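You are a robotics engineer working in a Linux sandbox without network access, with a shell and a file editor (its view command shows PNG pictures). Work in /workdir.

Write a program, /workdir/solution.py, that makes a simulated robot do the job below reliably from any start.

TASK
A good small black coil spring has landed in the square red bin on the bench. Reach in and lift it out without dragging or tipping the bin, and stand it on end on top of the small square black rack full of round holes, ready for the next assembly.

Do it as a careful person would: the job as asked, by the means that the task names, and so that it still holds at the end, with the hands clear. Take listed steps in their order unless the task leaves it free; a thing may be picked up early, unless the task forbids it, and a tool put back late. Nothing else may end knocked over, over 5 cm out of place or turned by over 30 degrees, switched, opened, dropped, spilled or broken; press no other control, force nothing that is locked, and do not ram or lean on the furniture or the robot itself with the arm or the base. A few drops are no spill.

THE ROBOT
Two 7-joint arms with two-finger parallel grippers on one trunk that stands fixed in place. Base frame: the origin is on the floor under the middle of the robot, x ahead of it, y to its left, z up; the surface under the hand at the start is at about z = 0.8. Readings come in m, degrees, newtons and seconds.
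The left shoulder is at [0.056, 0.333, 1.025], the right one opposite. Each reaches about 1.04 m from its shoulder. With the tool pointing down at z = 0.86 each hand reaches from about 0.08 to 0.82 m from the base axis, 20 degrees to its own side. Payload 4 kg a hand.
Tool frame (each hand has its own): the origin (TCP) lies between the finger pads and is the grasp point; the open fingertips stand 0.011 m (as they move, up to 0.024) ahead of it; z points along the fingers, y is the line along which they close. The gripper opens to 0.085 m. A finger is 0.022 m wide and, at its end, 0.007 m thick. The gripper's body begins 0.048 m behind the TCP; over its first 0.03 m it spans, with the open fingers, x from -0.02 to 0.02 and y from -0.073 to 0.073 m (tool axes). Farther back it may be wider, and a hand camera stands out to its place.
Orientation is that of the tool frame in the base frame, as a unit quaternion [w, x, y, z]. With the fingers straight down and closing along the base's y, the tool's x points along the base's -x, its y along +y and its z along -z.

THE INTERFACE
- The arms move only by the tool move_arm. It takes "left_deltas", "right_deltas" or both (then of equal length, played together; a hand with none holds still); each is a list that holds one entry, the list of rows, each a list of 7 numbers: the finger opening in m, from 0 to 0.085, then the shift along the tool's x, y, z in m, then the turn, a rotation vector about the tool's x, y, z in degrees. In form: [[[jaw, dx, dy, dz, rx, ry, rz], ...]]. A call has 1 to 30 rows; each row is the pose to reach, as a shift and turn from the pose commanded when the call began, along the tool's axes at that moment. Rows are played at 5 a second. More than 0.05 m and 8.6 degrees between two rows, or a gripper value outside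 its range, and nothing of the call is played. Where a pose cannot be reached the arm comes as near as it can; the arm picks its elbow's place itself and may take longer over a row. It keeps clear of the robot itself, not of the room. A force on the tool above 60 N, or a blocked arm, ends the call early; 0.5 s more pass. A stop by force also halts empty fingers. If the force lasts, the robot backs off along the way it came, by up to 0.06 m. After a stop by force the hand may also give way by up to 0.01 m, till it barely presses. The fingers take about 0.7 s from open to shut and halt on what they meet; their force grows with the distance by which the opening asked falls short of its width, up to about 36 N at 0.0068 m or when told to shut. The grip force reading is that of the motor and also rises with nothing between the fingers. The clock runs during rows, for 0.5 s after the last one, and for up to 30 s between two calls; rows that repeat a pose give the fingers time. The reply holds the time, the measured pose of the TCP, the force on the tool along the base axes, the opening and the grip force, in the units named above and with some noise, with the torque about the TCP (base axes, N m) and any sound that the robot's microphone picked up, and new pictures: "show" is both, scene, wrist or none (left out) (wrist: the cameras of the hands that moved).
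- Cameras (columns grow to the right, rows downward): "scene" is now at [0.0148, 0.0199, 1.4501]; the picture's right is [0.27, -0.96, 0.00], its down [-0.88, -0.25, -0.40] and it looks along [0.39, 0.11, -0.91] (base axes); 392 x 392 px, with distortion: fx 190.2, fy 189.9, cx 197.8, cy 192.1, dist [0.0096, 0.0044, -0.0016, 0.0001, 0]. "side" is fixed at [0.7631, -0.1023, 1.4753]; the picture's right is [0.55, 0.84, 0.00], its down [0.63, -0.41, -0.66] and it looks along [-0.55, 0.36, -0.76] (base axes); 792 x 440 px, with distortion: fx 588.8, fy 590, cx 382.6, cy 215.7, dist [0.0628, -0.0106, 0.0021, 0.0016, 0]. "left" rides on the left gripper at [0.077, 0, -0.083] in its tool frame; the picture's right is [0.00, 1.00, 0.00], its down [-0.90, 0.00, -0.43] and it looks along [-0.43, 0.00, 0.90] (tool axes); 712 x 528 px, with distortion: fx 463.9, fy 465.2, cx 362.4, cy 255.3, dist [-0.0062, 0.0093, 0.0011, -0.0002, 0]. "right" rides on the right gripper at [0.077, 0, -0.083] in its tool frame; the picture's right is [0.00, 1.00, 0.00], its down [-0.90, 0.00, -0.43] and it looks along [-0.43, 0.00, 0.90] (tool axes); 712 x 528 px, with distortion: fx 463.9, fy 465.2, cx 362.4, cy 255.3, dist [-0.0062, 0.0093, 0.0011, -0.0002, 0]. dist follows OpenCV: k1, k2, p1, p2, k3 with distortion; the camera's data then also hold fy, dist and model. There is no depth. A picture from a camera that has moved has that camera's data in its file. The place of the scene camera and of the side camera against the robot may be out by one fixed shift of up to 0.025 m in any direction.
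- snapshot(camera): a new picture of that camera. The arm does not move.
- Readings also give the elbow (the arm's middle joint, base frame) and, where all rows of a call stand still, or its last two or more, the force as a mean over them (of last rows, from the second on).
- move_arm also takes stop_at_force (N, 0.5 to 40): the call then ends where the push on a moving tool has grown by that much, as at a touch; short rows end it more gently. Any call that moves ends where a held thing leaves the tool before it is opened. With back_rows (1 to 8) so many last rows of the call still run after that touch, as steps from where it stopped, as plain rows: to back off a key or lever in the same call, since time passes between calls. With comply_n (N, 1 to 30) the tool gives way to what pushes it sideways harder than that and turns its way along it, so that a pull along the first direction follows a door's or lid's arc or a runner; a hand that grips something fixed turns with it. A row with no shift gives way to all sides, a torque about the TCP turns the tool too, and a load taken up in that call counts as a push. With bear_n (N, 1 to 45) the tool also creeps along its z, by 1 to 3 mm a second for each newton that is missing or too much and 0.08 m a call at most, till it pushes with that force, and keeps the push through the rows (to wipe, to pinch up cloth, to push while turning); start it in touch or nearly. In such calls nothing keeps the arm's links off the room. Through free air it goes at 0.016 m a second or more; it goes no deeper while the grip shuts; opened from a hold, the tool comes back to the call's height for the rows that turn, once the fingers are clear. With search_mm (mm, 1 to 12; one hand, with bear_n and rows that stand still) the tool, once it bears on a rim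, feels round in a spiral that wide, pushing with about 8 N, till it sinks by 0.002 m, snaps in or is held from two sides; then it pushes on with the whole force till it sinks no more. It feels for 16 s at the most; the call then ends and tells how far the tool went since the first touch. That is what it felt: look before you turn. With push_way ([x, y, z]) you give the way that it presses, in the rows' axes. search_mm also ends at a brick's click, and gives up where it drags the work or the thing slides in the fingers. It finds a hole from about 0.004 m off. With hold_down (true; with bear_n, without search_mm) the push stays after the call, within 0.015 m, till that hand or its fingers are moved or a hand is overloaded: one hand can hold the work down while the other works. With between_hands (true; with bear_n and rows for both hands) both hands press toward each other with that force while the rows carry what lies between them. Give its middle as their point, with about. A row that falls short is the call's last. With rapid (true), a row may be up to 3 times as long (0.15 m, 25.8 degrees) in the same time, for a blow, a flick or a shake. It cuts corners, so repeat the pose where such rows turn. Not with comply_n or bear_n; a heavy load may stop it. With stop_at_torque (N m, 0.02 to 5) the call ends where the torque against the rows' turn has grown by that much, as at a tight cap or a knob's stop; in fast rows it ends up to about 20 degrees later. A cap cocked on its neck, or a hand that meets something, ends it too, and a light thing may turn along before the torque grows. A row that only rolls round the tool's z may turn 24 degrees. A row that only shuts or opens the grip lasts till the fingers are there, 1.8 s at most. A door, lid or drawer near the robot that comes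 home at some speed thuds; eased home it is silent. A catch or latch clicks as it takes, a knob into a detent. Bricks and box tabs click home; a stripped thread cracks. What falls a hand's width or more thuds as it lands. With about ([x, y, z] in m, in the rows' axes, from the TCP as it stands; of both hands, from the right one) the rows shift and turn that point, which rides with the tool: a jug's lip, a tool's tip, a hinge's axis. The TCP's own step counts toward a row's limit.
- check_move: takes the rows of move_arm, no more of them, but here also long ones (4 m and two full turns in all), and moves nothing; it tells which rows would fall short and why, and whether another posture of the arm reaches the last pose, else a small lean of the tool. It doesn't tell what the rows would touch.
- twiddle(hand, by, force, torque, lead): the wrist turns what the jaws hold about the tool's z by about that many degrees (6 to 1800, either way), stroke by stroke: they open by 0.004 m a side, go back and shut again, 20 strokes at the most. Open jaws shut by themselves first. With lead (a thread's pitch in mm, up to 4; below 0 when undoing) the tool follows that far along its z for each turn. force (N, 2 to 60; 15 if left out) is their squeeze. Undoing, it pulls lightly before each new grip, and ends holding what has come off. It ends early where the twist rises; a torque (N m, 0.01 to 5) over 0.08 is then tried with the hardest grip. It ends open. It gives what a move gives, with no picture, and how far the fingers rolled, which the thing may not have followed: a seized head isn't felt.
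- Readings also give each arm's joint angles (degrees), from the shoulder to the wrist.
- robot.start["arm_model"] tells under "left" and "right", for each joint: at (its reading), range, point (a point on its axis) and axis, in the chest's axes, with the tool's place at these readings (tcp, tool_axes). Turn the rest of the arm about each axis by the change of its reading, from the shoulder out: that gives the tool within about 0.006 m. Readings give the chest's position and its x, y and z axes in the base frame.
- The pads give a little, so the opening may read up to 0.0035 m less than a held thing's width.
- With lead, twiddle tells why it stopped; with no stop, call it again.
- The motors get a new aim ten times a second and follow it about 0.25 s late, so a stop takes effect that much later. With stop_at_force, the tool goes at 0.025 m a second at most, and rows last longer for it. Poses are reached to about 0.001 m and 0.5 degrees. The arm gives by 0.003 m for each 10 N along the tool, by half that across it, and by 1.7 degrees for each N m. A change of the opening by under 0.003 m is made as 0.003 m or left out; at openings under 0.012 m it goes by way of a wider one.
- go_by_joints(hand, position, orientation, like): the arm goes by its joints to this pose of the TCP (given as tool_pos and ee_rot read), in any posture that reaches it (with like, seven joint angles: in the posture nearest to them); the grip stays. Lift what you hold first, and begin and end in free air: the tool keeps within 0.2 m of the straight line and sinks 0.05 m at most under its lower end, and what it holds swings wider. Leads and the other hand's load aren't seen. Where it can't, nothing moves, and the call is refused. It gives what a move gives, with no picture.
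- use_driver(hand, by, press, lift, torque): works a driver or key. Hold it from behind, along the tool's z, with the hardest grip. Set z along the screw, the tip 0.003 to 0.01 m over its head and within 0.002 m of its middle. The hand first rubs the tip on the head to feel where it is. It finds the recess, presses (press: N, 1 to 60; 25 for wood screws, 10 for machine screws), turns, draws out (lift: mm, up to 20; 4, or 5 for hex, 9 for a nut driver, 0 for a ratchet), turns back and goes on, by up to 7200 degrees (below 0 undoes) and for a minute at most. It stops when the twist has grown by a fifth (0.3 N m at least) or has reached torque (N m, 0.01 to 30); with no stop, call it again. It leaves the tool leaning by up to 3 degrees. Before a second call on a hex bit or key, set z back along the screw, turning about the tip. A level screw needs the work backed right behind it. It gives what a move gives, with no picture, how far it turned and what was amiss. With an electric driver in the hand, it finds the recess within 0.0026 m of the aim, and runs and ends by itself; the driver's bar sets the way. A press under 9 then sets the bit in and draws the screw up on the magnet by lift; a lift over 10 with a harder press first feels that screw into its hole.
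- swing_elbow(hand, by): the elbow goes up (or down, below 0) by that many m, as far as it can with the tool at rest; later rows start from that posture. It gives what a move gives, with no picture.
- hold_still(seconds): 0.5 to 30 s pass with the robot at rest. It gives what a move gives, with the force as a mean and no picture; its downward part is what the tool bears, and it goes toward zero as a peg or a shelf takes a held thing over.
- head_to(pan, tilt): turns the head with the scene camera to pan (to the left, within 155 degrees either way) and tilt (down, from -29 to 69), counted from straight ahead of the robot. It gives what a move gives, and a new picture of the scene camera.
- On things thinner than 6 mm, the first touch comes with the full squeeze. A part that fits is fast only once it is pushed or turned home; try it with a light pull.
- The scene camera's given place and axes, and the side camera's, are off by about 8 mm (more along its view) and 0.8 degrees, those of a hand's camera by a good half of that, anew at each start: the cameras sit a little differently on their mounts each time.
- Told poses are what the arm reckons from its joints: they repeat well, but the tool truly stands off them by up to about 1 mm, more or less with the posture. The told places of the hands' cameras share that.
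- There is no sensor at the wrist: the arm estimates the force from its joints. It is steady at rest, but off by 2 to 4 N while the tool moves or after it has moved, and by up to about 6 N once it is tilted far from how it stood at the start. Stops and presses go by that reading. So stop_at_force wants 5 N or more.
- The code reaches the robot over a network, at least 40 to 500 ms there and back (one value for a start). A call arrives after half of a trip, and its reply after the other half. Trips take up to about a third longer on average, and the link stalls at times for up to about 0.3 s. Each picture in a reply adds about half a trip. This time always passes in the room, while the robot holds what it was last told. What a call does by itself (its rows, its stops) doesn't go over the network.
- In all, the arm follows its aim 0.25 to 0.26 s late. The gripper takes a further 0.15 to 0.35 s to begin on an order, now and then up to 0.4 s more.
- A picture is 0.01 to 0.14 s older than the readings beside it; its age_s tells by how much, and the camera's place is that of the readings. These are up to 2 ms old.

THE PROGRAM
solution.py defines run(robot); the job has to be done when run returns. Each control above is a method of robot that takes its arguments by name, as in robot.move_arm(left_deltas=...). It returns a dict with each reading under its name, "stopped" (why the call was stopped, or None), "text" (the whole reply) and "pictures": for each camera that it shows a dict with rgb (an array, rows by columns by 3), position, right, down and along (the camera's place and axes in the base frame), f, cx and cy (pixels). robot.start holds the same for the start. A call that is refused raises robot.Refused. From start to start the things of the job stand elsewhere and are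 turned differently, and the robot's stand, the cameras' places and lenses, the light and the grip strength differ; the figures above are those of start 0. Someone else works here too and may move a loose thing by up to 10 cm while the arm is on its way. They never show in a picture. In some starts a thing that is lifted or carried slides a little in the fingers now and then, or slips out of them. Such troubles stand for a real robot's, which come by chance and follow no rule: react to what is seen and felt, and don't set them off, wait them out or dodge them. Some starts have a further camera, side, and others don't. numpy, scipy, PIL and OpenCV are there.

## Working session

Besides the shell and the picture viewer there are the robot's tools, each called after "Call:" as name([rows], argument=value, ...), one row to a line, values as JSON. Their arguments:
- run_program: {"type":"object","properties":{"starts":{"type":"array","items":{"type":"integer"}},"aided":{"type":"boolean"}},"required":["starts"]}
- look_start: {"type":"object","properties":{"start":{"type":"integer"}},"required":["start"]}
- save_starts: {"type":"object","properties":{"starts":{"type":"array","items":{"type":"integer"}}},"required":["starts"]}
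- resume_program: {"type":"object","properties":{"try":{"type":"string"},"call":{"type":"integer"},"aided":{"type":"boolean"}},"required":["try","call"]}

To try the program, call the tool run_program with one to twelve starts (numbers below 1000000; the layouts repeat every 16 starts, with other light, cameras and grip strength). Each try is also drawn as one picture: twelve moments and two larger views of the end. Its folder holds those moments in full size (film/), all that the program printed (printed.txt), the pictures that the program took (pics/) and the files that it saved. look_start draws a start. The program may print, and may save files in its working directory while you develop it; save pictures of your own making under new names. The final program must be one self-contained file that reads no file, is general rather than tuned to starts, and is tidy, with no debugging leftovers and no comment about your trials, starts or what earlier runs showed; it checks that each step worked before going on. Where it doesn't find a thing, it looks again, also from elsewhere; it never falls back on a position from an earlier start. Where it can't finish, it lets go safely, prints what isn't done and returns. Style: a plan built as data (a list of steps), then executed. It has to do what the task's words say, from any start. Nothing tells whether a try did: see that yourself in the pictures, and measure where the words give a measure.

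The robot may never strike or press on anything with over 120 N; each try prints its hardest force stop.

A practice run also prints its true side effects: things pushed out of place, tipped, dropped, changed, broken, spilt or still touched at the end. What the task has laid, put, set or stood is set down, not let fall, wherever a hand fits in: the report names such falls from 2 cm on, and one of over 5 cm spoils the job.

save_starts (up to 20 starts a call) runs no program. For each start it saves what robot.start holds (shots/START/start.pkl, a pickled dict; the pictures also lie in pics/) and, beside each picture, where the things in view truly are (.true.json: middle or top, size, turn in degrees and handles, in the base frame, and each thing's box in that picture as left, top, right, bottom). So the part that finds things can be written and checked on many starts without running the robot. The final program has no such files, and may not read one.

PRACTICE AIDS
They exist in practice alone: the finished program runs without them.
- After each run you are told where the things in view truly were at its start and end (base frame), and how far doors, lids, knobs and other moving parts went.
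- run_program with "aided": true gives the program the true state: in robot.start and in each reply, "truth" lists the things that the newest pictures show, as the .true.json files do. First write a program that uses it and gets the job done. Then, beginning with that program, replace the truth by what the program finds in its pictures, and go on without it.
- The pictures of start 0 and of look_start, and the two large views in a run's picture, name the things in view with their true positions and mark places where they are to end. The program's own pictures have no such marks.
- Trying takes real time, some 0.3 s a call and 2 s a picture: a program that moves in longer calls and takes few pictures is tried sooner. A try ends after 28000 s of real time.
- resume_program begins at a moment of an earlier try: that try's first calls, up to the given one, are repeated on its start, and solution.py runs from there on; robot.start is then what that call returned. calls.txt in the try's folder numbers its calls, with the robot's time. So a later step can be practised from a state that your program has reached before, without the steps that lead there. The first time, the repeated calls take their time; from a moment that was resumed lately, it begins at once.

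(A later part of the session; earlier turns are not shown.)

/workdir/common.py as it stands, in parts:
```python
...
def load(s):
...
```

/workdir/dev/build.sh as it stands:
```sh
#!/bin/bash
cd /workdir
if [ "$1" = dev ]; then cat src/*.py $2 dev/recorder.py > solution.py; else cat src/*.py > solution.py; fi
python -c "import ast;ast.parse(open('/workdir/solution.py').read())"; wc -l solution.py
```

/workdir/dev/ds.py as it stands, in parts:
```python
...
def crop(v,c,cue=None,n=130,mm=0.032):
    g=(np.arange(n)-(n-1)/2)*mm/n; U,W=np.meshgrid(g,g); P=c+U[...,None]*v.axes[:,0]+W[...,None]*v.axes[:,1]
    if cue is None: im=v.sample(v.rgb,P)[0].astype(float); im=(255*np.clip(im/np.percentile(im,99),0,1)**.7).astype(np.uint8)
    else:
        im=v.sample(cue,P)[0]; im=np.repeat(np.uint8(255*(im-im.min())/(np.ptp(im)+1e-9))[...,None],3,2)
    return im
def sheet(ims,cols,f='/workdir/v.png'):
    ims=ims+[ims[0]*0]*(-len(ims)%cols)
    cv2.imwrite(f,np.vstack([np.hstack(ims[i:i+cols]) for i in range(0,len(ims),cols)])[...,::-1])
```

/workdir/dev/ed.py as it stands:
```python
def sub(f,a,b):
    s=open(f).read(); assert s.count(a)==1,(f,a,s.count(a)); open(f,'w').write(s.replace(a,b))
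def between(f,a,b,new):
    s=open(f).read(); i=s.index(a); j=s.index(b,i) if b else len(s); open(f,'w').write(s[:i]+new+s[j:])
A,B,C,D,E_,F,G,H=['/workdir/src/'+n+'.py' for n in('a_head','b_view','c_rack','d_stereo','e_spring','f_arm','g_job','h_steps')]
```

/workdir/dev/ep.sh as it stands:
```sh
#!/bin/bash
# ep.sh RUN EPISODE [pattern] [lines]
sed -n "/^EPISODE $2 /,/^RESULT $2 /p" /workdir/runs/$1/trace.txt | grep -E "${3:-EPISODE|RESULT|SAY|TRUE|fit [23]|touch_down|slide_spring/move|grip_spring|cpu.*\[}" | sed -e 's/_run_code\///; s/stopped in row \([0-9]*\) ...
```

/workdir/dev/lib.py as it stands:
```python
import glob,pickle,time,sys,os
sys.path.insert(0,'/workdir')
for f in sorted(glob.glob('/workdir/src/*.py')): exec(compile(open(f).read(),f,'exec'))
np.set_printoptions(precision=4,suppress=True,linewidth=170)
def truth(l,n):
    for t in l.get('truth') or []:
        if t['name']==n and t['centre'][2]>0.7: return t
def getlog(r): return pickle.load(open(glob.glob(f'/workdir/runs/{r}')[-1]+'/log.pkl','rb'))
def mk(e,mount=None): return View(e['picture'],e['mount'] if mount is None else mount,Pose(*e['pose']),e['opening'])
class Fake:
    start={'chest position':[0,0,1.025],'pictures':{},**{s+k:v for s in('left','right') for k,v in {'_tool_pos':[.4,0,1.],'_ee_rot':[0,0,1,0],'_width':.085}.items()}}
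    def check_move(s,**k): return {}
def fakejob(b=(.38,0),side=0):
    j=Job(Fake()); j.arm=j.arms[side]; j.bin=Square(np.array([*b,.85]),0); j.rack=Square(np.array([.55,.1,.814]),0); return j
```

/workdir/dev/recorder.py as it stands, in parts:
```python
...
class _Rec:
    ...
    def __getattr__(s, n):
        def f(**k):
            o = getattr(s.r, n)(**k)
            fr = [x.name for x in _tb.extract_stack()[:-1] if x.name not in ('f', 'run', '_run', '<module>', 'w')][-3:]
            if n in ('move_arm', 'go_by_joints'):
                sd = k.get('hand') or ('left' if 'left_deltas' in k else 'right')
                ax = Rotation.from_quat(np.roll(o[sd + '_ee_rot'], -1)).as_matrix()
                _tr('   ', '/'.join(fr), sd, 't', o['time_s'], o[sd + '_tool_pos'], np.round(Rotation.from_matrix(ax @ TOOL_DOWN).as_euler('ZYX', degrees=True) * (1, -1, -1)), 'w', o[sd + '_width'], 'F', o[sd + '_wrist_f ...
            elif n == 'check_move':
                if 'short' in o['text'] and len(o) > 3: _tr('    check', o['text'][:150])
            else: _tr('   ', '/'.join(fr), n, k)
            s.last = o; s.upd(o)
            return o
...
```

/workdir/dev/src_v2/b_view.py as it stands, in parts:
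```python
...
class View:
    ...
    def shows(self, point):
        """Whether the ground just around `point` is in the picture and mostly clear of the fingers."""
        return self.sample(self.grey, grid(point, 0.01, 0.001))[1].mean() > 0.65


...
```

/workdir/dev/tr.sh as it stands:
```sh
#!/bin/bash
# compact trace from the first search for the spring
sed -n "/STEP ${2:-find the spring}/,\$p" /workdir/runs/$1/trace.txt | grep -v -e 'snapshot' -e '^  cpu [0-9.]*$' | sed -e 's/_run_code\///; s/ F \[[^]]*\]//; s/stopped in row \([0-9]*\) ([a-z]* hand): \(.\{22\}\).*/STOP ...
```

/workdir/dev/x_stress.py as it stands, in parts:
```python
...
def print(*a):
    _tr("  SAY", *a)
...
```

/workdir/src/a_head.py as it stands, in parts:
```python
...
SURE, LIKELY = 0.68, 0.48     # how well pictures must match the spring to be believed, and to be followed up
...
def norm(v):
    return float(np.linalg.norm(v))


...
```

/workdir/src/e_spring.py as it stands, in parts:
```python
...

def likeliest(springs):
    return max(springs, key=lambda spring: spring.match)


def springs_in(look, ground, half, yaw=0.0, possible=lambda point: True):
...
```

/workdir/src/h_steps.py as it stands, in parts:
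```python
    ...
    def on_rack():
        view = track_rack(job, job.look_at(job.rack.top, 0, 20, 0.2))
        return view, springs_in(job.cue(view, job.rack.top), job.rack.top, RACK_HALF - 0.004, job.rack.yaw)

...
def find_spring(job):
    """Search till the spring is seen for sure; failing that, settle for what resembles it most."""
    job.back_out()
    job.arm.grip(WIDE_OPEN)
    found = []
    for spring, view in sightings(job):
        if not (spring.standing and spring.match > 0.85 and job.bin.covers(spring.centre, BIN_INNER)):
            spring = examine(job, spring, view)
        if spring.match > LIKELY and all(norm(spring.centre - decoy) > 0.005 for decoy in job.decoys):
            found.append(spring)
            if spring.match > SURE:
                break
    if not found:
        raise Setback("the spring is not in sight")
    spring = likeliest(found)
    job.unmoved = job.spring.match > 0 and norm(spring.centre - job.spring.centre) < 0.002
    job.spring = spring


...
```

View /workdir/runs/020_start45/film.png

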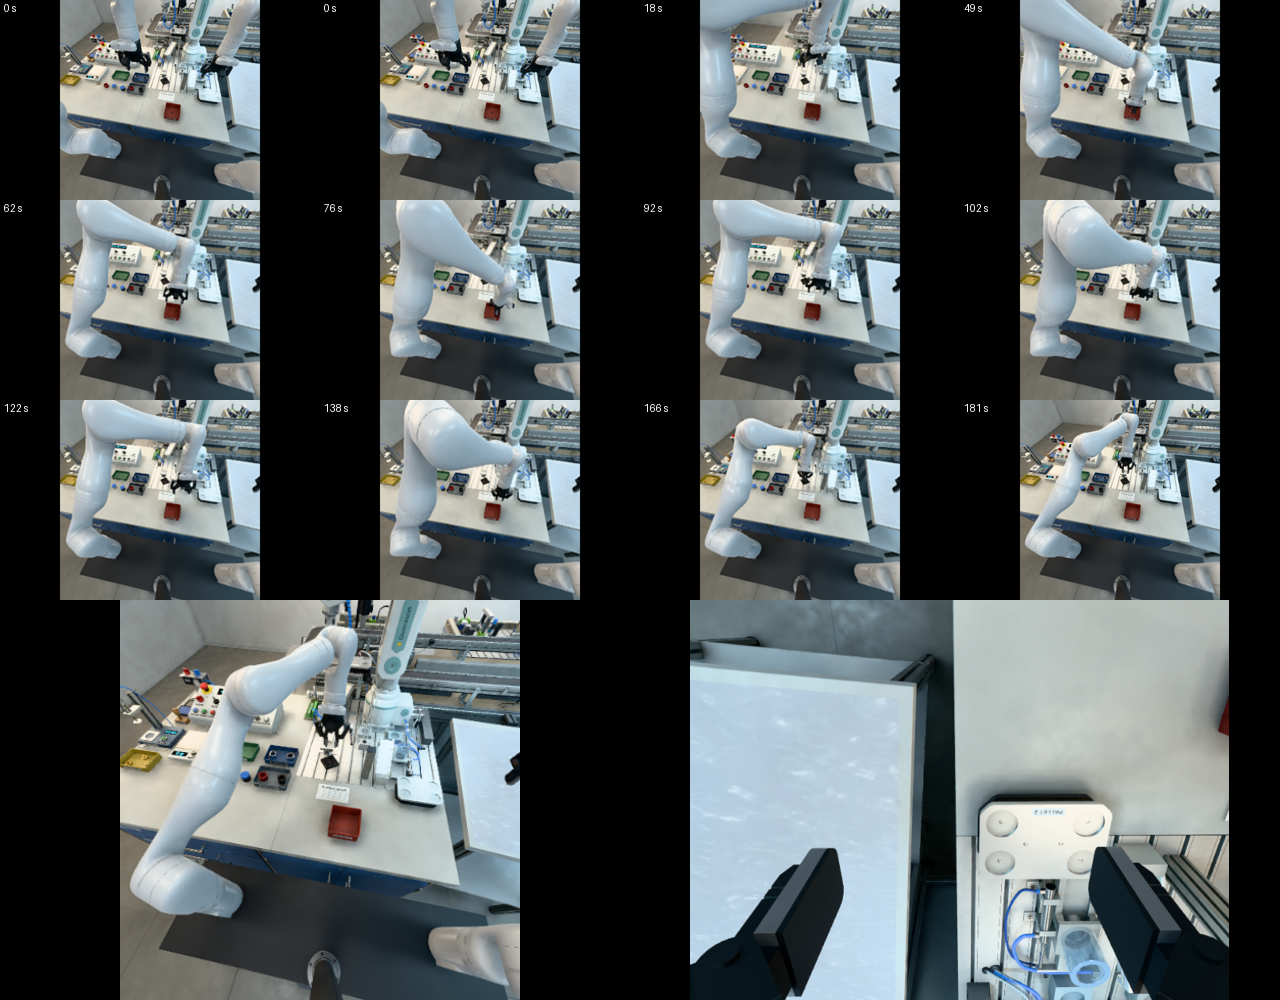

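```bash
cd /workdir; for f in runs/*/trace.txt; do grep -n "SETBACK.*slipped" $f | cut -d: -f1 | while read n; do echo "$f: $(head -$n $f | grep 'TRUE coil' | tail -2 | sed 's/ *TRUE coil spring//' | tr '\n' '>') $(head -$n $f | grep 'left the tool' | tail -1 | sed 's/.*\(lift_spring\|travel\|touch_down\|back_out\)/\1/; s/ w .*//' | cut -c1-90)"; done; done; cat dev/ds.py; grep -l . runs/020_start45/* | head; python - <<'EOF'
import pickle
d=pickle.load(open('/workdir/runs/020_start45/log.pkl','rb'))
for e in d['log']:
    t=[x for x in e['truth'] or [] if x['name']=='coil spring']
    print(e['tag'][-50:], t and t[0])
EOF
```

```text
runs/007_start6/trace.txt:  [0.39, 0.05, 0.869] -90.0 0> [0.429, 0.014, 0.808] -66.0 0> travel/move right t 65.6 [0.4352, 0.0079, 0.9227] [28.  0.  0.]
runs/010_start20/trace.txt:  [0.295, -0.048, 0.868] -66.0 90> [0.291, -0.039, 0.81] -140.0 90> travel/move left t 252.2 [0.3069, -0.0543, 0.8921] [-136.  -10.    1.]
runs/010_start9/trace.txt:  [0.307, 0.004, 0.865] -132.0 0> [0.389, 0.204, 0.807] 121.0 90> travel/move left t 190.3 [0.3796, 0.1014, 0.8917] [ 0. -0.  0.]
runs/010_start9/trace.txt:  [0.31, -0.005, 0.869] -133.0 90> [0.276, -0.04, 0.81] -136.0 90> touch_down/move left t 355.6 [0.3138, -0.0012, 0.8699] [45.  6. -0.]
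runs/014_start36/trace.txt:  [0.556, 0.066, 0.877] -158.0 1> [0.496, 0.023, 0.807] 2.0 90> travel/move left t 583.2 [0.5255, 0.0846, 0.886] [ 80. -30.  -0.]
runs/014_start36/trace.txt:  [0.314, -0.059, 0.869] -179.0 90> [0.621, 0.188, 0.805] 120.0 0> travel/move left t 816.0 [0.5706, 0.1073, 0.8801] [ 62. -45.   0.]
runs/014_start36/trace.txt:  [0.62, 0.178, 0.869] 112.0 0> [0.6, 0.14, 0.805] 24.0 0> travel/move left t 900.3 [0.5926, 0.1354, 0.8942] [61.  8.  0.]
runs/019_start36/trace.txt:  [0.553, 0.065, 0.878] 89.0 1> [0.554, 0.065, 0.819] 64.0 0> touch_down/move left t 106.7 [0.5519, 0.0651, 0.8758] [-0. -0. -0.]
runs/019_start36/trace.txt:  [0.555, 0.067, 0.879] 68.0 0> [0.534, 0.06, 0.819] 67.0 0> travel/move left t 196.8 [0.5258, 0.0567, 0.8987] [0. 3. 0.]
runs/019_start36/trace.txt:  [0.557, 0.066, 0.829] 67.0 1> [0.556, 0.066, 0.819] 67.0 1> lift_spring/move left t 284.0 [0.5558, 0.067, 0.8796] [-0.  0. -0.]
runs/019_start36/trace.txt:  [0.312, -0.022, 0.868] 126.0 180> [0.529, 0.062, 0.819] 24.0 180> travel/move left t 750.2 [0.5301, 0.0651, 0.9006] [2. 9. 0.]
runs/019_start5/trace.txt:  [0.397, -0.129, 0.879] -156.0 1> [0.398, -0.13, 0.819] -157.0 0> touch_down/move right t 99.1 [0.3931, -0.1283, 0.869] [ 0.  0. -0.]
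runs/019_start5/trace.txt:  [0.398, -0.129, 0.879] 67.0 179> [0.379, -0.117, 0.819] 68.0 180> travel/move right t 275.1 [0.3707, -0.1128, 0.898] [0. 0. 0.]
runs/019_start5/trace.txt:  [0.398, -0.129, 0.879] 67.0 179> [0.379, -0.117, 0.819] 68.0 180> lift_spring/move right t 303.1 [0.379, -0.1162, 0.8849] [ 0.  0. -0.]
runs/020_start43/trace.txt:  [0.335, 0.049, 0.868] -90.0 0> [0.489, -0.043, 0.819] -173.0 0> travel/move right t 62.4 [0.4965, -0.0489, 0.9003] [11.  0.  0.]
runs/020_start45/trace.txt:  [0.367, -0.032, 0.868] -93.0 7> [0.426, -0.036, 0.805] 72.0 178> travel/move left t 84.4 [0.4162, -0.0005, 0.8925] [108.   0.   5.]
import sys; sys.path.insert(0,'/workdir/dev')
from lib import *
def tspring(t):
    tl=t.get('tilt',0); c=np.array(t['centre'])
    return Spring(c,UP if min(tl,180-tl)<45 else turn('z',t['yaw'])[:,1])
def cases(pats=('007_start10','007_start8','007_start6','009_start6','010_*','01[2-9]_*')):
    for pat in pats:
      for d in sorted(glob.glob(f'/workdir/runs/{pat}/log.pkl')):
        L=pickle.load(open(d,'rb')); name=d.split('/')[-2]
        for i,e in enumerate(L['log']):
            t=truth(e,'coil spring')
            if not t or e['mount'] is None or t['centre'][2]>0.83: continue
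            if any(k in e['tag'] for k in ('survey','sight_rack','confirm_rack')): continue
            yield name,i,e,tspring(t),L
def crop(v,c,cue=None,n=130,mm=0.032):
    g=(np.arange(n)-(n-1)/2)*mm/n; U,W=np.meshgrid(g,g); P=c+U[...,None]*v.axes[:,0]+W[...,None]*v.axes[:,1]
    if cue is None: im=v.sample(v.rgb,P)[0].astype(float); im=(255*np.clip(im/np.percentile(im,99),0,1)**.7).astype(np.uint8)
    else:
        im=v.sample(cue,P)[0]; im=np.repeat(np.uint8(255*(im-im.min())/(np.ptp(im)+1e-9))[...,None],3,2)
    return im
def sheet(ims,cols,f='/workdir/v.png'):
    ims=ims+[ims[0]*0]*(-len(ims)%cols)
    cv2.imwrite(f,np.vstack([np.hstack(ims[i:i+cols]) for i in range(0,len(ims),cols)])[...,::-1])
runs/020_start45/calls.txt
runs/020_start45/film.png
runs/020_start45/log.pkl
runs/020_start45/printed.txt
runs/020_start45/solution.py
runs/020_start45/trace.txt
sight_rack/look_at {'name': 'coil spring', 'centre': [0.352, 0.0, 0.808], 'size': [0.014, 0.014, 0.01], 'yaw': -90.0, 'tilt': 0, 'foot_top_z': [0.803, 0.813]}
survey/look_at {'name': 'coil spring', 'centre': [0.352, 0.0, 0.808], 'size': [0.014, 0.014, 0.01], 'yaw': -90.0, 'tilt': 0, 'foot_top_z': [0.803, 0.813]}
survey/look_at {'name': 'coil spring', 'centre': [0.352, 0.0, 0.808], 'size': [0.014, 0.014, 0.01], 'yaw': -90.0, 'tilt': 0, 'foot_top_z': [0.803, 0.813]}
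survey/look_at {'name': 'coil spring', 'centre': [0.352, 0.0, 0.808], 'size': [0.014, 0.014, 0.01], 'yaw': -90.0, 'tilt': 0, 'foot_top_z': [0.803, 0.813]}
survey/look_at {'name': 'coil spring', 'centre': [0.352, 0.0, 0.808], 'size': [0.014, 0.014, 0.01], 'yaw': -90.0, 'tilt': 0, 'foot_top_z': [0.803, 0.813]}
survey/look_at {'name': 'coil spring', 'centre': [0.352, 0.0, 0.808], 'size': [0.014, 0.014, 0.01], 'yaw': -90.0, 'tilt': 0, 'foot_top_z': [0.803, 0.813]}
survey/look_at {'name': 'coil spring', 'centre': [0.352, 0.0, 0.808], 'size': [0.014, 0.014, 0.01], 'yaw': -90.0, 'tilt': 0, 'foot_top_z': [0.803, 0.813]}
survey/look_at {'name': 'coil spring', 'centre': [0.352, 0.0, 0.808], 'size': [0.014, 0.014, 0.01], 'yaw': -90.0, 'tilt': 0, 'foot_top_z': [0.803, 0.813]}
find_spring/sightings/in_bin/look_into_bin/look_at {'name': 'coil spring', 'centre': [0.352, 0.0, 0.808], 'size': [0.014, 0.014, 0.01], 'yaw': -90.0, 'tilt': 0, 'foot_top_z': [0.803, 0.813]}
reach_for_spring/confirm_spring {'name': 'coil spring', 'centre': [0.352, 0.0, 0.808], 'size': [0.014, 0.014, 0.01], 'yaw': -90.0, 'tilt': 0, 'foot_top_z': [0.803, 0.813]}
reach_for_spring/confirm_spring {'name': 'coil spring', 'centre': [0.372, -0.031, 0.808], 'size': [0.014, 0.014, 0.01], 'yaw': -91.0, 'tilt': 0, 'foot_top_z': [0.803, 0.813]}
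find_spring/sightings/in_bin/look_into_bin/look_at {'name': 'coil spring', 'centre': [0.372, -0.031, 0.808], 'size': [0.014, 0.014, 0.01], 'yaw': -91.0, 'tilt': 0, 'foot_top_z': [0.803, 0.813]}
reach_for_spring/confirm_spring {'name': 'coil spring', 'centre': [0.372, -0.031, 0.808], 'size': [0.014, 0.014, 0.01], 'yaw': -91.0, 'tilt': 0, 'foot_top_z': [0.803, 0.813]}
reach_for_spring/confirm_spring {'name': 'coil spring', 'centre': [0.372, -0.031, 0.808], 'size': [0.014, 0.014, 0.01], 'yaw': -91.0, 'tilt': 0, 'foot_top_z': [0.803, 0.813]}
find_spring/sightings/on_bench/look_at []
find_spring/examine []
find_spring/examine []
reach_for_spring/confirm_spring []
reach_for_spring/confirm_spring []
find_spring/sightings/on_bench/look_at []
find_spring/examine []
find_spring/examine []
carry_spring/confirm_rack {'name': 'coil spring', 'centre': [0.637, 0.099, 0.879], 'size': [0.014, 0.014, 0.01], 'yaw': -113.0, 'tilt': 180, 'foot_top_z': [0.874, 0.884]}
stand_spring/confirm_rack {'name': 'coil spring', 'centre': [0.637, 0.099, 0.819], 'size': [0.014, 0.014, 0.01], 'yaw': -113.0, 'tilt': 180, 'foot_top_z': [0.814, 0.824]}
check_result/look_at []
check_result/look_at []grep: runs/020_start45/film: Is a directory
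grep: runs/020_start45/pics: Is a directory
```

```bash
cd /workdir/dev; cat > t_flip.py <<'EOF'
from ds import *
rows={0:[],180:[]}
for d in sorted(glob.glob('/workdir/runs/0[12]*/log.pkl')):
    L=pickle.load(open(d,'rb'))
    for i,e in enumerate(L['log']):
        t=truth(e,'coil spring')
        if not t or e['mount'] is None or 'confirm' not in e['tag']: continue
        tl=t.get('tilt',0); c=np.array(t['centre'])
        k=0 if tl<5 else 180 if tl>175 else None
        if k is None or (0.815<c[2]<0.83): continue
        v=mk(e)
        if norm(c-v.eye)>0.16 or not v.shows(c): continue
        rows[k].append((d.split('/')[-2],i,v,c,t['yaw'],e['pose'][1]))
print({k:len(v) for k,v in rows.items()})
ims=[]
for k in (0,180):
    sel=[r for r in rows[k] if r[0].startswith('019')][:10] if k==0 else rows[k][:10]
    for r in sel:
        im=crop(r[2],r[3],n=240,mm=0.026).copy(); cv2.putText(im,f'{k} y{r[4]:.0f} h{r[5]:.0f}',(3,15),0,0.5,(255,255,0)); ims.append(im)
    ims+=[ims[0]*0]*(-len(ims)%5)
sheet(ims,5)
EOF
python t_flip.py
```

```text
{0: 34, 180: 3}
```

View /workdir/v.png

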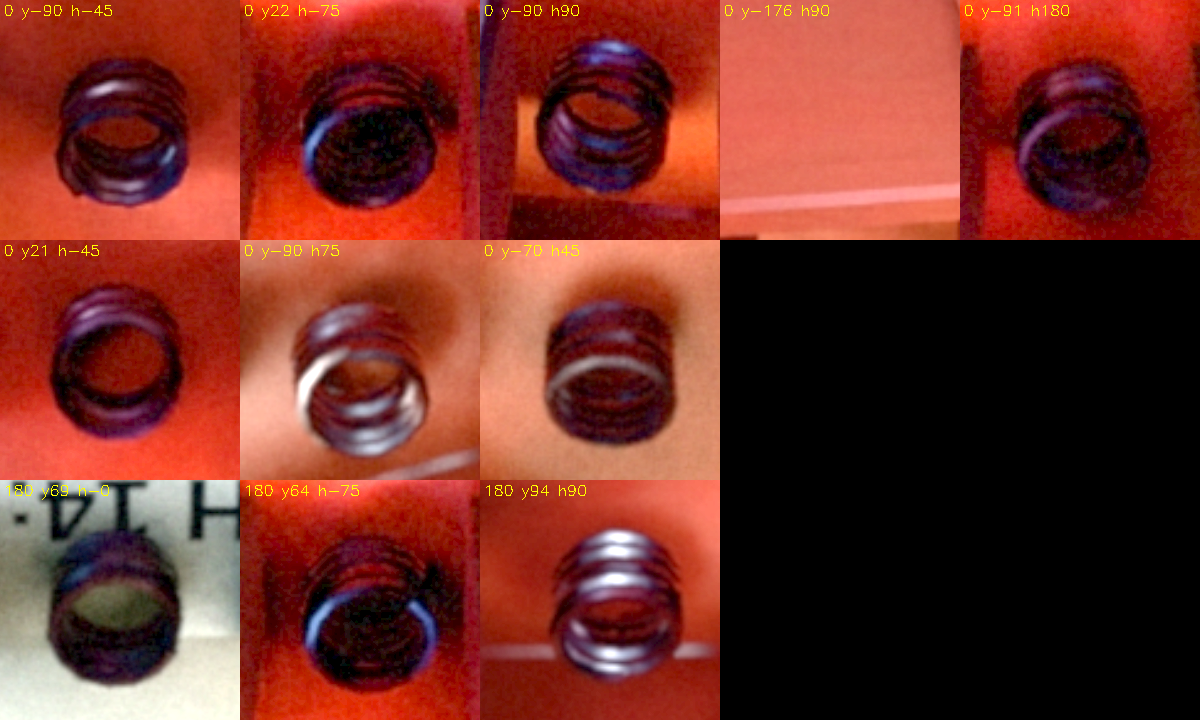

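```bash
cd /workdir; dev/tr.sh 020_start40 "choose the hand" 300 | grep -v -e 'travel/move' -e 'check' | cut -c1-140; grep -c 'check ' runs/020_start46/trace.txt;  grep 'check ' runs/020_start46/trace.txt | cut -c1-200 | sort | uniq -c | sort -rn | head -5; dev/tr.sh 020_start46 "choose a grip" 300 | grep -v -e 'travel/move' -e 'check' | cut -c1-140
```

```text
STEP choose the hand
STEP find the spring
 fit 1 [ 0.4468 -0.0003 0.808 ] S0.97 L0.70@-6
 cpu 0.6 [0.4464 0. 0.85 ] 0.0
STEP choose a grip
STEP reach for the spring
 reach_for_spring/grip left t 42.4 [0.4635, 0.0105, 0.9194] [ 0. -20. 0.] w 0.0296 
 TRUE coil spring [0.454, -0.029, 0.808] -89.0 0
 fit 1 [0.4376 0.0043 0.8102] S0.21 L0.24@64
 SETBACK the spring is no longer where it was seen
 cpu 0.2 [ 0.4468 -0.0003 0.8284] [-45. 0. 0.]
STEP find the spring
 find_spring/back_out/move left t 46.7 [0.4465, -0.0001, 0.8886] [-45. -0. -0.] w 0.0296 
 find_spring/grip left t 49.3 [0.4464, -0.0002, 0.8885] [-45. -0. -0.] w 0.0853 
 fit 1 [ 0.4542 -0.0303 0.808 ] S0.95 L0.76@128
 cpu 0.6 [ 0.4468 -0.0007 0.85 ] 0.0
STEP choose a grip
STEP reach for the spring
 reach_for_spring/grip left t 56.9 [0.4685, 0.0001, 0.9189] [ -0. -20. 0.] w 0.0225 
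 fit 1 [ 0.4532 -0.0285 0.808 ] S0.96 L0.90@112
 reach_for_spring/move left t 64.5 [0.4515, -0.0241, 0.8301] [-75. 8. 0.] w 0.0225 
 fit 1 [ 0.4526 -0.0271 0.8102] S0.64 L0.68@34
 cpu 0.3 [ 0.4526 -0.0243 0.8303] [-75. 8. 0.]
STEP grip the spring
 grip_spring/grip left t 67.0 [0.4516, -0.0241, 0.8303] [-75. 8. 0.] w 0.0141 
STEP lift the spring out
 lift_spring/move left t 69.6 [0.4503, -0.0165, 0.8897] [-75. 8. 0.] w 0.0141 
 TRUE coil spring [0.452, -0.022, 0.868] -90.0 0
STEP carry the spring to the rack
 carry_to/back_out/move left t 70.8 [0.4502, -0.0165, 0.8896] [-75. 8. 0.] w 0.0141 
 TRUE coil spring [0.704, 0.039, 0.878] -55.0 10
 cpu 1.3 [0.7108 0.0307 0.841 ] [-40. 18. 0.] [0.7186 0.0156 0.814 ]
STEP stand the spring on the rack
 stand_spring/touch_down/move left t 87.1 [0.711, 0.0301, 0.8512] [-40. 18. 0.] w 0.0132 
 TRUE coil spring [0.719, 0.024, 0.83] -64.0 10
 stand_spring/touch_down/move left t 91.3 [0.7107, 0.0309, 0.8409] [-40. 18. 0.] w 0.0132 STOP18 the force on the tool 
 TRUE coil spring [0.718, 0.025, 0.82] -64.0 9
STEP let go of the spring
 let_go/move left t 93.2 [0.7105, 0.0308, 0.8421] [-40. 18. 0.] w 0.0132 
 let_go/grip left t 95.4 [0.7105, 0.0308, 0.8421] [-40. 18. 0.] w 0.0296 
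 TRUE coil spring [0.718, 0.024, 0.819] -63.0 0
 let_go/move left t 98.0 [0.697, 0.0431, 0.8991] [-40. 18. 0.] w 0.0296 
 fit 2 [0.7174 0.024 0.8212] S0.62 L0.63@55
 fit 1 [0.7174 0.0244 0.8212] S0.63 L0.64@54
 fit 3 [0.719 0.0246 0.819 ] S0.60 L0.49@-134
 fit 3 [0.6912 0.0034 0.8212] S0.35 L0.36@157
 fit 3 [0.7697 0.1296 0.8072] S0.30 L0.35@108
 fit 1 [ 0.8224 -0.0717 0.8072] S0.56 L0.66@88
 fit 1 [ 0.7976 -0.2127 0.805 ] S0.73 L0.70@98
 fit 1 [ 0.7262 -0.1588 0.8072] S0.47 L0.65@95
 fit 1 [ 0.7979 -0.2129 0.805 ] S0.72 L0.71@96
 fit 3 [0.7413 0.2793 0.8072] S0.22 L0.31@-153
 fit 1 [ 0.4891 -0.0578 0.8072] S0.47 L0.66@-175
 fit 3 [ 0.4876 -0.0584 0.8072] S0.24 L0.27@103
 fit 3 [0.5034 0.0132 0.8072] S0.21 L0.29@-149
 fit 1 [ 0.7474 -0.2367 0.8072] S0.56 L0.62@89
 fit 1 [ 0.7943 -0.213 0.805 ] S0.67 L0.66@95
 fit 1 [ 0.7943 -0.213 0.805 ] S0.67 L0.66@95
 fit 1 [ 0.7472 -0.2368 0.8072] S0.56 L0.63@90
 fit 1 [0.4046 0.0177 0.8102] S0.38 L0.62@-7
 fit 3 [0.4046 0.017 0.8102] S0.26 L0.32@-8
 fit 3 [0.4043 0.047 0.8102] S0.34 L0.37@-87
 fit 1 [0.6525 0.2644 0.8072] S0.46 L0.63@80
 fit 3 [0.6508 0.2645 0.8072] S0.17 L0.25@-107
 fit 3 [0.6158 0.2799 0.8072] S0.29 L0.37@173
75
      2     check left hand would fall short: row 6, 7, 8 (row 6: joint 1 at its end (1 is at the shoulder); short by 0.003 m and 3.0 degrees; another posture of the ar
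      2     check left hand would fall short: row 5, 6 (row 5: joint 1 at its end (1 is at the shoulder); short by 0.004 m and 7.0 degrees; another posture of the arm r
      2     check left hand would fall short: row 4, 5 (row 4: joint 1 at its end (1 is at the shoulder); short by 0.004 m and 6.0 degrees; another posture of the arm r
      2     check left hand would fall short: row 3, 4 (row 3: joint 1 at its end (1 is at the shoulder); short by 0.003 m and 3.0 degrees; another posture of the arm r
      2     check left hand would fall short: row 2, 3 (row 2: joint 1 at its end (1 is at the shoulder); short by 0.004 m and 3.0 degrees; another posture of the arm r
STEP choose a grip
STEP reach for the spring
 reach_for_spring/grip left t 61.5 [0.3082, 0.0509, 0.9191] [ 0. -20. -0.] w 0.0305 
 fit 1 [0.2874 0.0512 0.808 ] S0.95 L0.82@38
 reach_for_spring/move left t 68.2 [0.285, 0.0481, 0.8298] [45. -8. 0.] w 0.0305 
 fit 1 [0.2873 0.051 0.808 ] S0.95 L0.92@45
 cpu 0.3 [0.2847 0.0482 0.8297] [45. -8. 0.]
STEP grip the spring
 grip_spring/grip left t 70.9 [0.2851, 0.048, 0.8299] [45. -8. 0.] w 0.0145 
STEP lift the spring out
 lift_spring/move left t 73.6 [0.2905, 0.0541, 0.8892] [45. -8. -0.] w 0.0145 
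 TRUE coil spring [0.293, 0.056, 0.867] -90.0 0
STEP carry the spring to the rack
 carry_to/back_out/move left t 74.9 [0.2905, 0.0541, 0.8901] [45. -8. -0.] w 0.0145 
 TRUE coil spring [0.568, 0.174, 0.878] -135.0 1
 cpu 0.6 [0.5556 0.1744 0.8411] [ 0. -9. 0.] [0.5576 0.1736 0.814 ]
STEP stand the spring on the rack
 stand_spring/touch_down/move left t 92.1 [0.5559, 0.1742, 0.8512] [ 0. -9. -0.] w 0.0145 
 TRUE coil spring [0.559, 0.174, 0.829] -135.0 1
 stand_spring/touch_down/move left t 96.2 [0.5561, 0.174, 0.8412] [ 0. -9. -0.] w 0.0145 STOP17 the force on the tool 
 TRUE coil spring [0.559, 0.174, 0.819] -135.0 1
STEP let go of the spring
 let_go/move left t 98.3 [0.5563, 0.1742, 0.8424] [ 0. -9. -0.] w 0.0145 
 let_go/grip left t 100.6 [0.5563, 0.1742, 0.8424] [ 0. -9. -0.] w 0.0305 
 let_go/move left t 103.3 [0.5656, 0.1744, 0.9012] [ 0. -9. -0.] w 0.0305 
 fit 2 [0.5593 0.1744 0.819 ] S0.78 L0.56@0
```

```bash
cd /workdir/dev; cat > t_sl.py <<'EOF'
import re,glob,numpy as np,collections,sys
R=collections.defaultdict(list)
for f in sorted(sum([glob.glob(f'/workdir/runs/{p}/trace.txt') for p in sys.argv[1:]],[])):
    T=None; rack=None
    for l in open(f):
        m=re.search(r'TRUE coil spring \[(.*)\] (\S+) (\S+)',l)
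        if m: T=np.array(eval(m[1])); tl=float(m[3]); continue
        m=re.search(r'TRUE black pin rack \[(.*)\]',l)
        if m: rack=np.array(eval(m[1])); continue
        m=re.search(r'fit (\d) \[(.*)\] S(\S+) L(\S+)@',l)
        if m and T is not None:
            p=np.array(m[2].split(),float); S,L=float(m[3]),float(m[4]); true=np.linalg.norm((p-T)[:2])<0.006
            w='rack' if p[2]>0.815 else 'other'
            k='false' if not true else 'stand' if min(tl,180-tl)<15 else 'lying' if abs(tl-90)<15 else 'tilted'
            R[w,m[1],k].append((S,L))
for k in sorted(R):
    a=np.array(R[k]); print(k,len(a),'best',np.percentile(a.max(1),[0,10,50,90,100]).round(2),'S-L',np.percentile(a[:,0]-a[:,1],[0,10,50,90,100]).round(2))
EOF
python t_sl.py '019*' '02*'
```

```text
('other', '1', 'false') 61 best [0.11 0.62 0.66 0.7  0.94] S-L [-0.37 -0.3  -0.14  0.01  0.49]
('other', '1', 'lying') 6 best [0.75 0.77 0.86 0.88 0.88] S-L [-0.4  -0.4  -0.37 -0.32 -0.3 ]
('other', '1', 'stand') 66 best [0.51 0.82 0.94 0.97 0.97] S-L [-0.09  0.    0.12  0.27  0.32]
('other', '2', 'false') 3 best [0.15 0.18 0.31 0.33 0.34] S-L [-0.08 -0.07 -0.04 -0.01  0.  ]
('other', '3', 'false') 126 best [0.13 0.18 0.3  0.42 0.47] S-L [-0.18 -0.12 -0.08 -0.02  0.02]
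('other', '3', 'lying') 6 best [0.7  0.74 0.81 0.84 0.85] S-L [-0.31 -0.3  -0.28 -0.22 -0.19]
('other', '3', 'stand') 2 best [0.74 0.74 0.76 0.77 0.77] S-L [0.13 0.13 0.15 0.17 0.17]
('rack', '1', 'lying') 2 best [0.65 0.67 0.74 0.8  0.82] S-L [-0.23 -0.22 -0.19 -0.16 -0.15]
('rack', '1', 'stand') 25 best [0.64 0.72 0.76 0.8  0.85] S-L [-0.01  0.05  0.15  0.22  0.25]
('rack', '1', 'tilted') 1 best [0.82 0.82 0.82 0.82 0.82] S-L [0.11 0.11 0.11 0.11 0.11]
('rack', '2', 'lying') 1 best [0.59 0.59 0.59 0.59 0.59] S-L [-0.17 -0.17 -0.17 -0.17 -0.17]
('rack', '2', 'stand') 24 best [0.63 0.67 0.71 0.78 0.83] S-L [-0.01  0.09  0.17  0.22  0.27]
('rack', '3', 'false') 3 best [0.34 0.34 0.36 0.37 0.37] S-L [-0.01 -0.01 -0.01  0.01  0.01]
('rack', '3', 'lying') 3 best [0.58 0.58 0.6  0.72 0.75] S-L [-0.21 -0.2  -0.18 -0.13 -0.12]
('rack', '3', 'stand') 25 best [0.6  0.68 0.71 0.76 0.82] S-L [0.1  0.12 0.16 0.2  0.23]
('rack', '3', 'tilted') 1 best [0.68 0.68 0.68 0.68 0.68] S-L [0.07 0.07 0.07 0.07 0.07]
```

```bash
cd /workdir; python - <<'EOF'
import pickle
s=pickle.load(open('shots/14/start.pkl','rb'))
for sd in ('left','right'):
    m=s['arm_model'][sd]
    print(sd, type(m), m.keys() if isinstance(m,dict) else '')
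    for j in m['joints']: print('  ',j)
print(s['left_joint angles'], s['right_joint angles'], s['left_tool_pos'], s['right_tool_pos'])
EOF
grep -c "check " runs/0*/trace.txt | grep -v ':0'; grep -h "check " runs/0*/trace.txt | sed 's/.*check \([a-z]*\) hand.*(row [0-9]*: \([^;(]*\).*/\1 \2/' | sort | uniq -c; head -30 runs/020_start46/trace.txt | cut -c1-130; grep -m3 -A1 -i "check_move" runs/020_start46/calls.txt | cut -c1-300
```

```text
left <class 'dict'> dict_keys(['at', 'range', 'point', 'axis', 'slides', 'tcp', 'tool_axes'])
runs/007_start10/trace.txt:1
runs/007_start8/trace.txt:2
runs/010_start0/trace.txt:4
runs/010_start2/trace.txt:1
runs/010_start21/trace.txt:1
runs/013_start36/trace.txt:6
runs/014_start1/trace.txt:20
runs/014_start36/trace.txt:13
runs/019_start1/trace.txt:18
runs/019_start36/trace.txt:7
runs/019_start5/trace.txt:20
runs/020_start40/trace.txt:4
runs/020_start41/trace.txt:1
runs/020_start42/trace.txt:1
runs/020_start43/trace.txt:1
runs/020_start44/trace.txt:1
runs/020_start45/trace.txt:1
runs/020_start46/trace.txt:75
runs/020_start47/trace.txt:1
      1   SAY Could not check the result: the spring does not stand on the rack.
      9   SAY Giving up. Not done: find the spring; choose a grip; reach for the spring; grip the spring; lift the spring out; carry the spring to the rack; stand the spring on the rack; let go of the spring; check the result.
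     38 STEP check the result
     74 left joint 1 at its end 
     14 left joint 4 at its end 
     24 left joint 6, 7 at its end 
      2 left the arm would meet the robot's body
      9 right joint 3, 7 at its end 
      2 right joint 6, 7 at its end 
      5 right the arm would meet the robot's body
      TRUE coil spring [0.287, 0.05, 0.808] -90.0 0
      TRUE black pin rack [0.558, 0.174, 0.807] 17.0 0
      TRUE reject bin [0.287, 0.05, 0.825] -90.0 0
STEP find the red bin
    _run_code/sight_bin/overviews snapshot {'camera': 'scene'}
  cpu 0.0
STEP find the black rack
    sight_rack/rack_leads/overviews snapshot {'camera': 'scene'}
    work_with/park/move right t 4.9 [0.3603, -0.3601, 1.13] [ 0. -0. -0.] w 0.0853 F [0.6, 2.1, 0.5]  
    sight_rack/work_with/move left t 6.4 [0.4525, 0.3007, 1.1299] [ 0. -0. -0.] w 0.0853 F [-0.6, 0.5, 0.6]  
    look_at/travel/move left t 8.5 [0.4802, 0.1845, 1.0775] [-0.  8.  0.] w 0.0853 F [-0.6, -0.9, 0.6]  
    look_at/_l/look snapshot {'camera': 'left'}
  cpu 1.0
STEP survey the rack and its surroundings
    look_at/travel/move left t 11.8 [0.432, 0.2395, 1.0831] [-27.  10.  -0.] w 0.0853 F [0.1, -0.7, 0.3]  
    look_at/_l/look snapshot {'camera': 'left'}
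    look_at/travel/move left t 13.8 [0.4338, 0.2078, 1.0799] [-14.   8.   0.] w 0.0853 F [-0.4, -0.5, 0.5]  
    look_at/_l/look snapshot {'camera': 'left'}
    look_at/travel/move left t 15.8 [0.438, 0.1789, 1.0777] [-0.  8. -0.] w 0.0853 F [0.1, -0.7, 0.4]  
    look_at/_l/look snapshot {'camera': 'left'}
    look_at/travel/move left t 17.6 [0.4392, 0.157, 1.0773] [11.  7. -0.] w 0.0853 F [-0.1, -0.5, 1.3]  
    look_at/_l/look snapshot {'camera': 'left'}
    look_at/travel/move left t 19.6 [0.4357, 0.1266, 1.0807] [24. 10.  0.] w 0.0853 F [-0.6, 0.1, 0.2]  
    look_at/_l/look snapshot {'camera': 'left'}
    look_at/travel/move left t 21.8 [0.4806, 0.1712, 1.094] [ 6. -2.  0.] w 0.0853 F [0.5, -0.9, 0.5]  
    look_at/_l/look snapshot {'camera': 'left'}
    look_at/travel/move left t 24.1 [0.3895, 0.1993, 1.0722] [-7. 17. -0.] w 0.0853 F [0.9, -1.5, 1.1]  
    look_at/_l/look snapshot {'camera': 'left'}
  cpu 13.3 [0.558  0.1744 0.814 ]
STEP choose the hand
25 43.1 s check_move
26 43.3 s check_move
27 43.5 s check_move
28 43.7 s check_moveTraceback (most recent call last):
  File "<stdin>", line 6, in <module>
KeyError: 'joints'
```

```bash
cd /workdir; python - <<'EOF'
import pickle,numpy as np
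for n in (14,30,5):
    s=pickle.load(open(f'shots/{n}/start.pkl','rb'))
    print(n,s['left_joint angles'], s['right_joint angles'], s['left_tool_pos'], s['right_tool_pos'])
for sd in ('left','right'):
    m=s['arm_model'][sd]; print(sd,m['range'])
print({k:np.round(v,3).tolist() for k,v in s['arm_model']['left'].items()})
for n in range(36):
    s=pickle.load(open(f'shots/{n}/start.pkl','rb')); print(n, np.round(s['left_joint angles']).astype(int), np.round(s['right_joint angles']).astype(int)) if n<16 else None
EOF
sed -n '/STEP choose a grip/,/STEP reach/p' runs/020_start46/trace.txt | cut -c1-170 | sed -n '1,4p;70,80p'; sed -n '/STEP find the spring/,/STEP choose a grip/p' runs/020_start46/trace.txt | cut -c1-170
```

```text
14 [27.3, 31.5, 63.7, 83.2, -28.3, 82.6, -143.2] [44.4, 17.0, 0.9, 71.9, -0.3, 91.2, 136.4] [0.5177, 0.4151, 1.0276] [0.3749, -0.0266, 1.1236]
30 [23.2, 28.3, 49.1, 80.9, -21.3, 80.3, -154.0] [13.6, 20.9, -25.7, 73.1, 8.9, 87.9, 141.9] [0.5316, 0.3865, 1.0285] [0.4482, -0.1024, 1.0982]
5 [20.9, 36.9, -21.0, 53.3, 12.4, 91.6, 142.3] [17.1, 31.7, 54.0, 77.7, -25.5, 82.9, -144.2] [0.5411, 0.0483, 1.0628] [0.5357, -0.4482, 1.0297]
left [[-175.0, 175.0], [-126.0, 126.0], [-175.0, 175.0], [2.0, 145.0], [-175.0, 175.0], [-117.0, 117.0], [-175.0, 175.0]]
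right [[-175.0, 175.0], [-126.0, 126.0], [-175.0, 175.0], [2.0, 145.0], [-175.0, 175.0], [-117.0, 117.0], [-175.0, 175.0]]
STEP choose a grip
    check left hand would fall short: row 1, 2 (row 1: joint 1 at its end (1 is at the shoulder); short by 0.008 m and 3.0 degrees; another posture of the arm r
    check left hand would fall short: row 1, 2 (row 1: joint 1 at its end (1 is at the shoulder); short by 0.01 m and 5.0 degrees; another posture of the arm re
    check left hand would fall short: row 1, 2 (row 1: joint 1 at its end (1 is at the shoulder); short by 0.006 m and 4.0 degrees; another posture of the arm r
    check left hand would fall short: row 1, 3 (row 1: joint 1 at its end (1 is at the shoulder); short by 0.005 m and 4.0 degrees; another posture of the arm r
    check left hand would fall short: row 1, 2, 3 (row 1: joint 1 at its end (1 is at the shoulder); short by 0.01 m and 12.0 degrees; another posture of the ar
    check left hand would fall short: row 2, 3 (row 2: joint 1 at its end (1 is at the shoulder); short by 0.016 m and 19.0 degrees; another posture of the arm 
    check left hand would fall short: row 1, 3 (row 1: joint 1 at its end (1 is at the shoulder); short by 0.005 m and 6.0 degrees; another posture of the arm r
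    check left hand would fall short: row 1, 2, 3 (row 1: joint 1 at its end (1 is at the shoulder); short by 0.009 m and 11.0 degrees; another posture of the a
    check left hand would fall short: row 2, 3 (row 2: joint 1 at its end (1 is at the shoulder); short by 0.015 m and 19.0 degrees; another posture of the arm 
  cpu 0.8
STEP reach for the spring
STEP find the spring
    look_at/travel/move left t 40.4 [0.3306, 0.0561, 0.9194] [ -0. -20.  -0.] w 0.0853 F [0.4, 0.6, -0.4]  
    look_at/_l/look snapshot {'camera': 'left'}
    look_at/travel/move left t 42.0 [0.3082, 0.0509, 0.9192] [  0. -20.  -0.] w 0.0853 F [-0.4, -0.5, -0.4]  
    look_at/_l/look snapshot {'camera': 'left'}
      fit 1 [0.2868 0.0503 0.808 ] S0.96 L0.66@5
  cpu 0.6 [0.2868 0.0507 0.85  ] 0.0
STEP choose a gripTraceback (most recent call last):
  File "<stdin>", line 7, in <module>
    return _wrapfunc(a, 'round', decimals=decimals, out=out)
    return _wrapit(obj, method, *args, **kwds)
    result = getattr(arr, method)(*args, **kwds)
numpy._core._exceptions._UFuncOutputCastingError: Cannot cast ufunc 'multiply' output from dtype('float64') to dtype('bool') with casting rule 'same_kind'
```

```bash
cd /workdir/dev; cat > /tmp/e1.py <<'EOF'
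from ed import *
sub(E_,"""def likeliest(springs):
    return max(springs, key=lambda spring: spring.match)
""","""def likeliest(springs):
    \"\"\"The best match; a lying spring has to beat a standing one clearly, as its free heading lets it fit more.\"\"\"
    return max(springs, key=lambda spring: spring.match + 0.05 * spring.standing)
""")
sub(H,"            if spring.match > SURE:\n                break","            if spring.match > SURE or job.on_rack(spring.centre):\n                break")
sub('recorder.py',"'w', o[sd + '_width'], 'F',","'w', o[sd + '_width'], 'J', [round(a) for a in o[sd + '_joint angles']], 'F',")
sub('tr.sh',r"s/ F \[[^]]*\]//;",r"s/ F \[[^]]*\]//; s/ J \[[^]]*\]//;")
sub('ep.sh',r"s/_run_code\///;",r"s/_run_code\///; s/ J \[[^]]*\]//;")
EOF
PYTHONPATH=. python /tmp/e1.py; cd ..; dev/build.sh dev
```

```text
1360 solution.py
```

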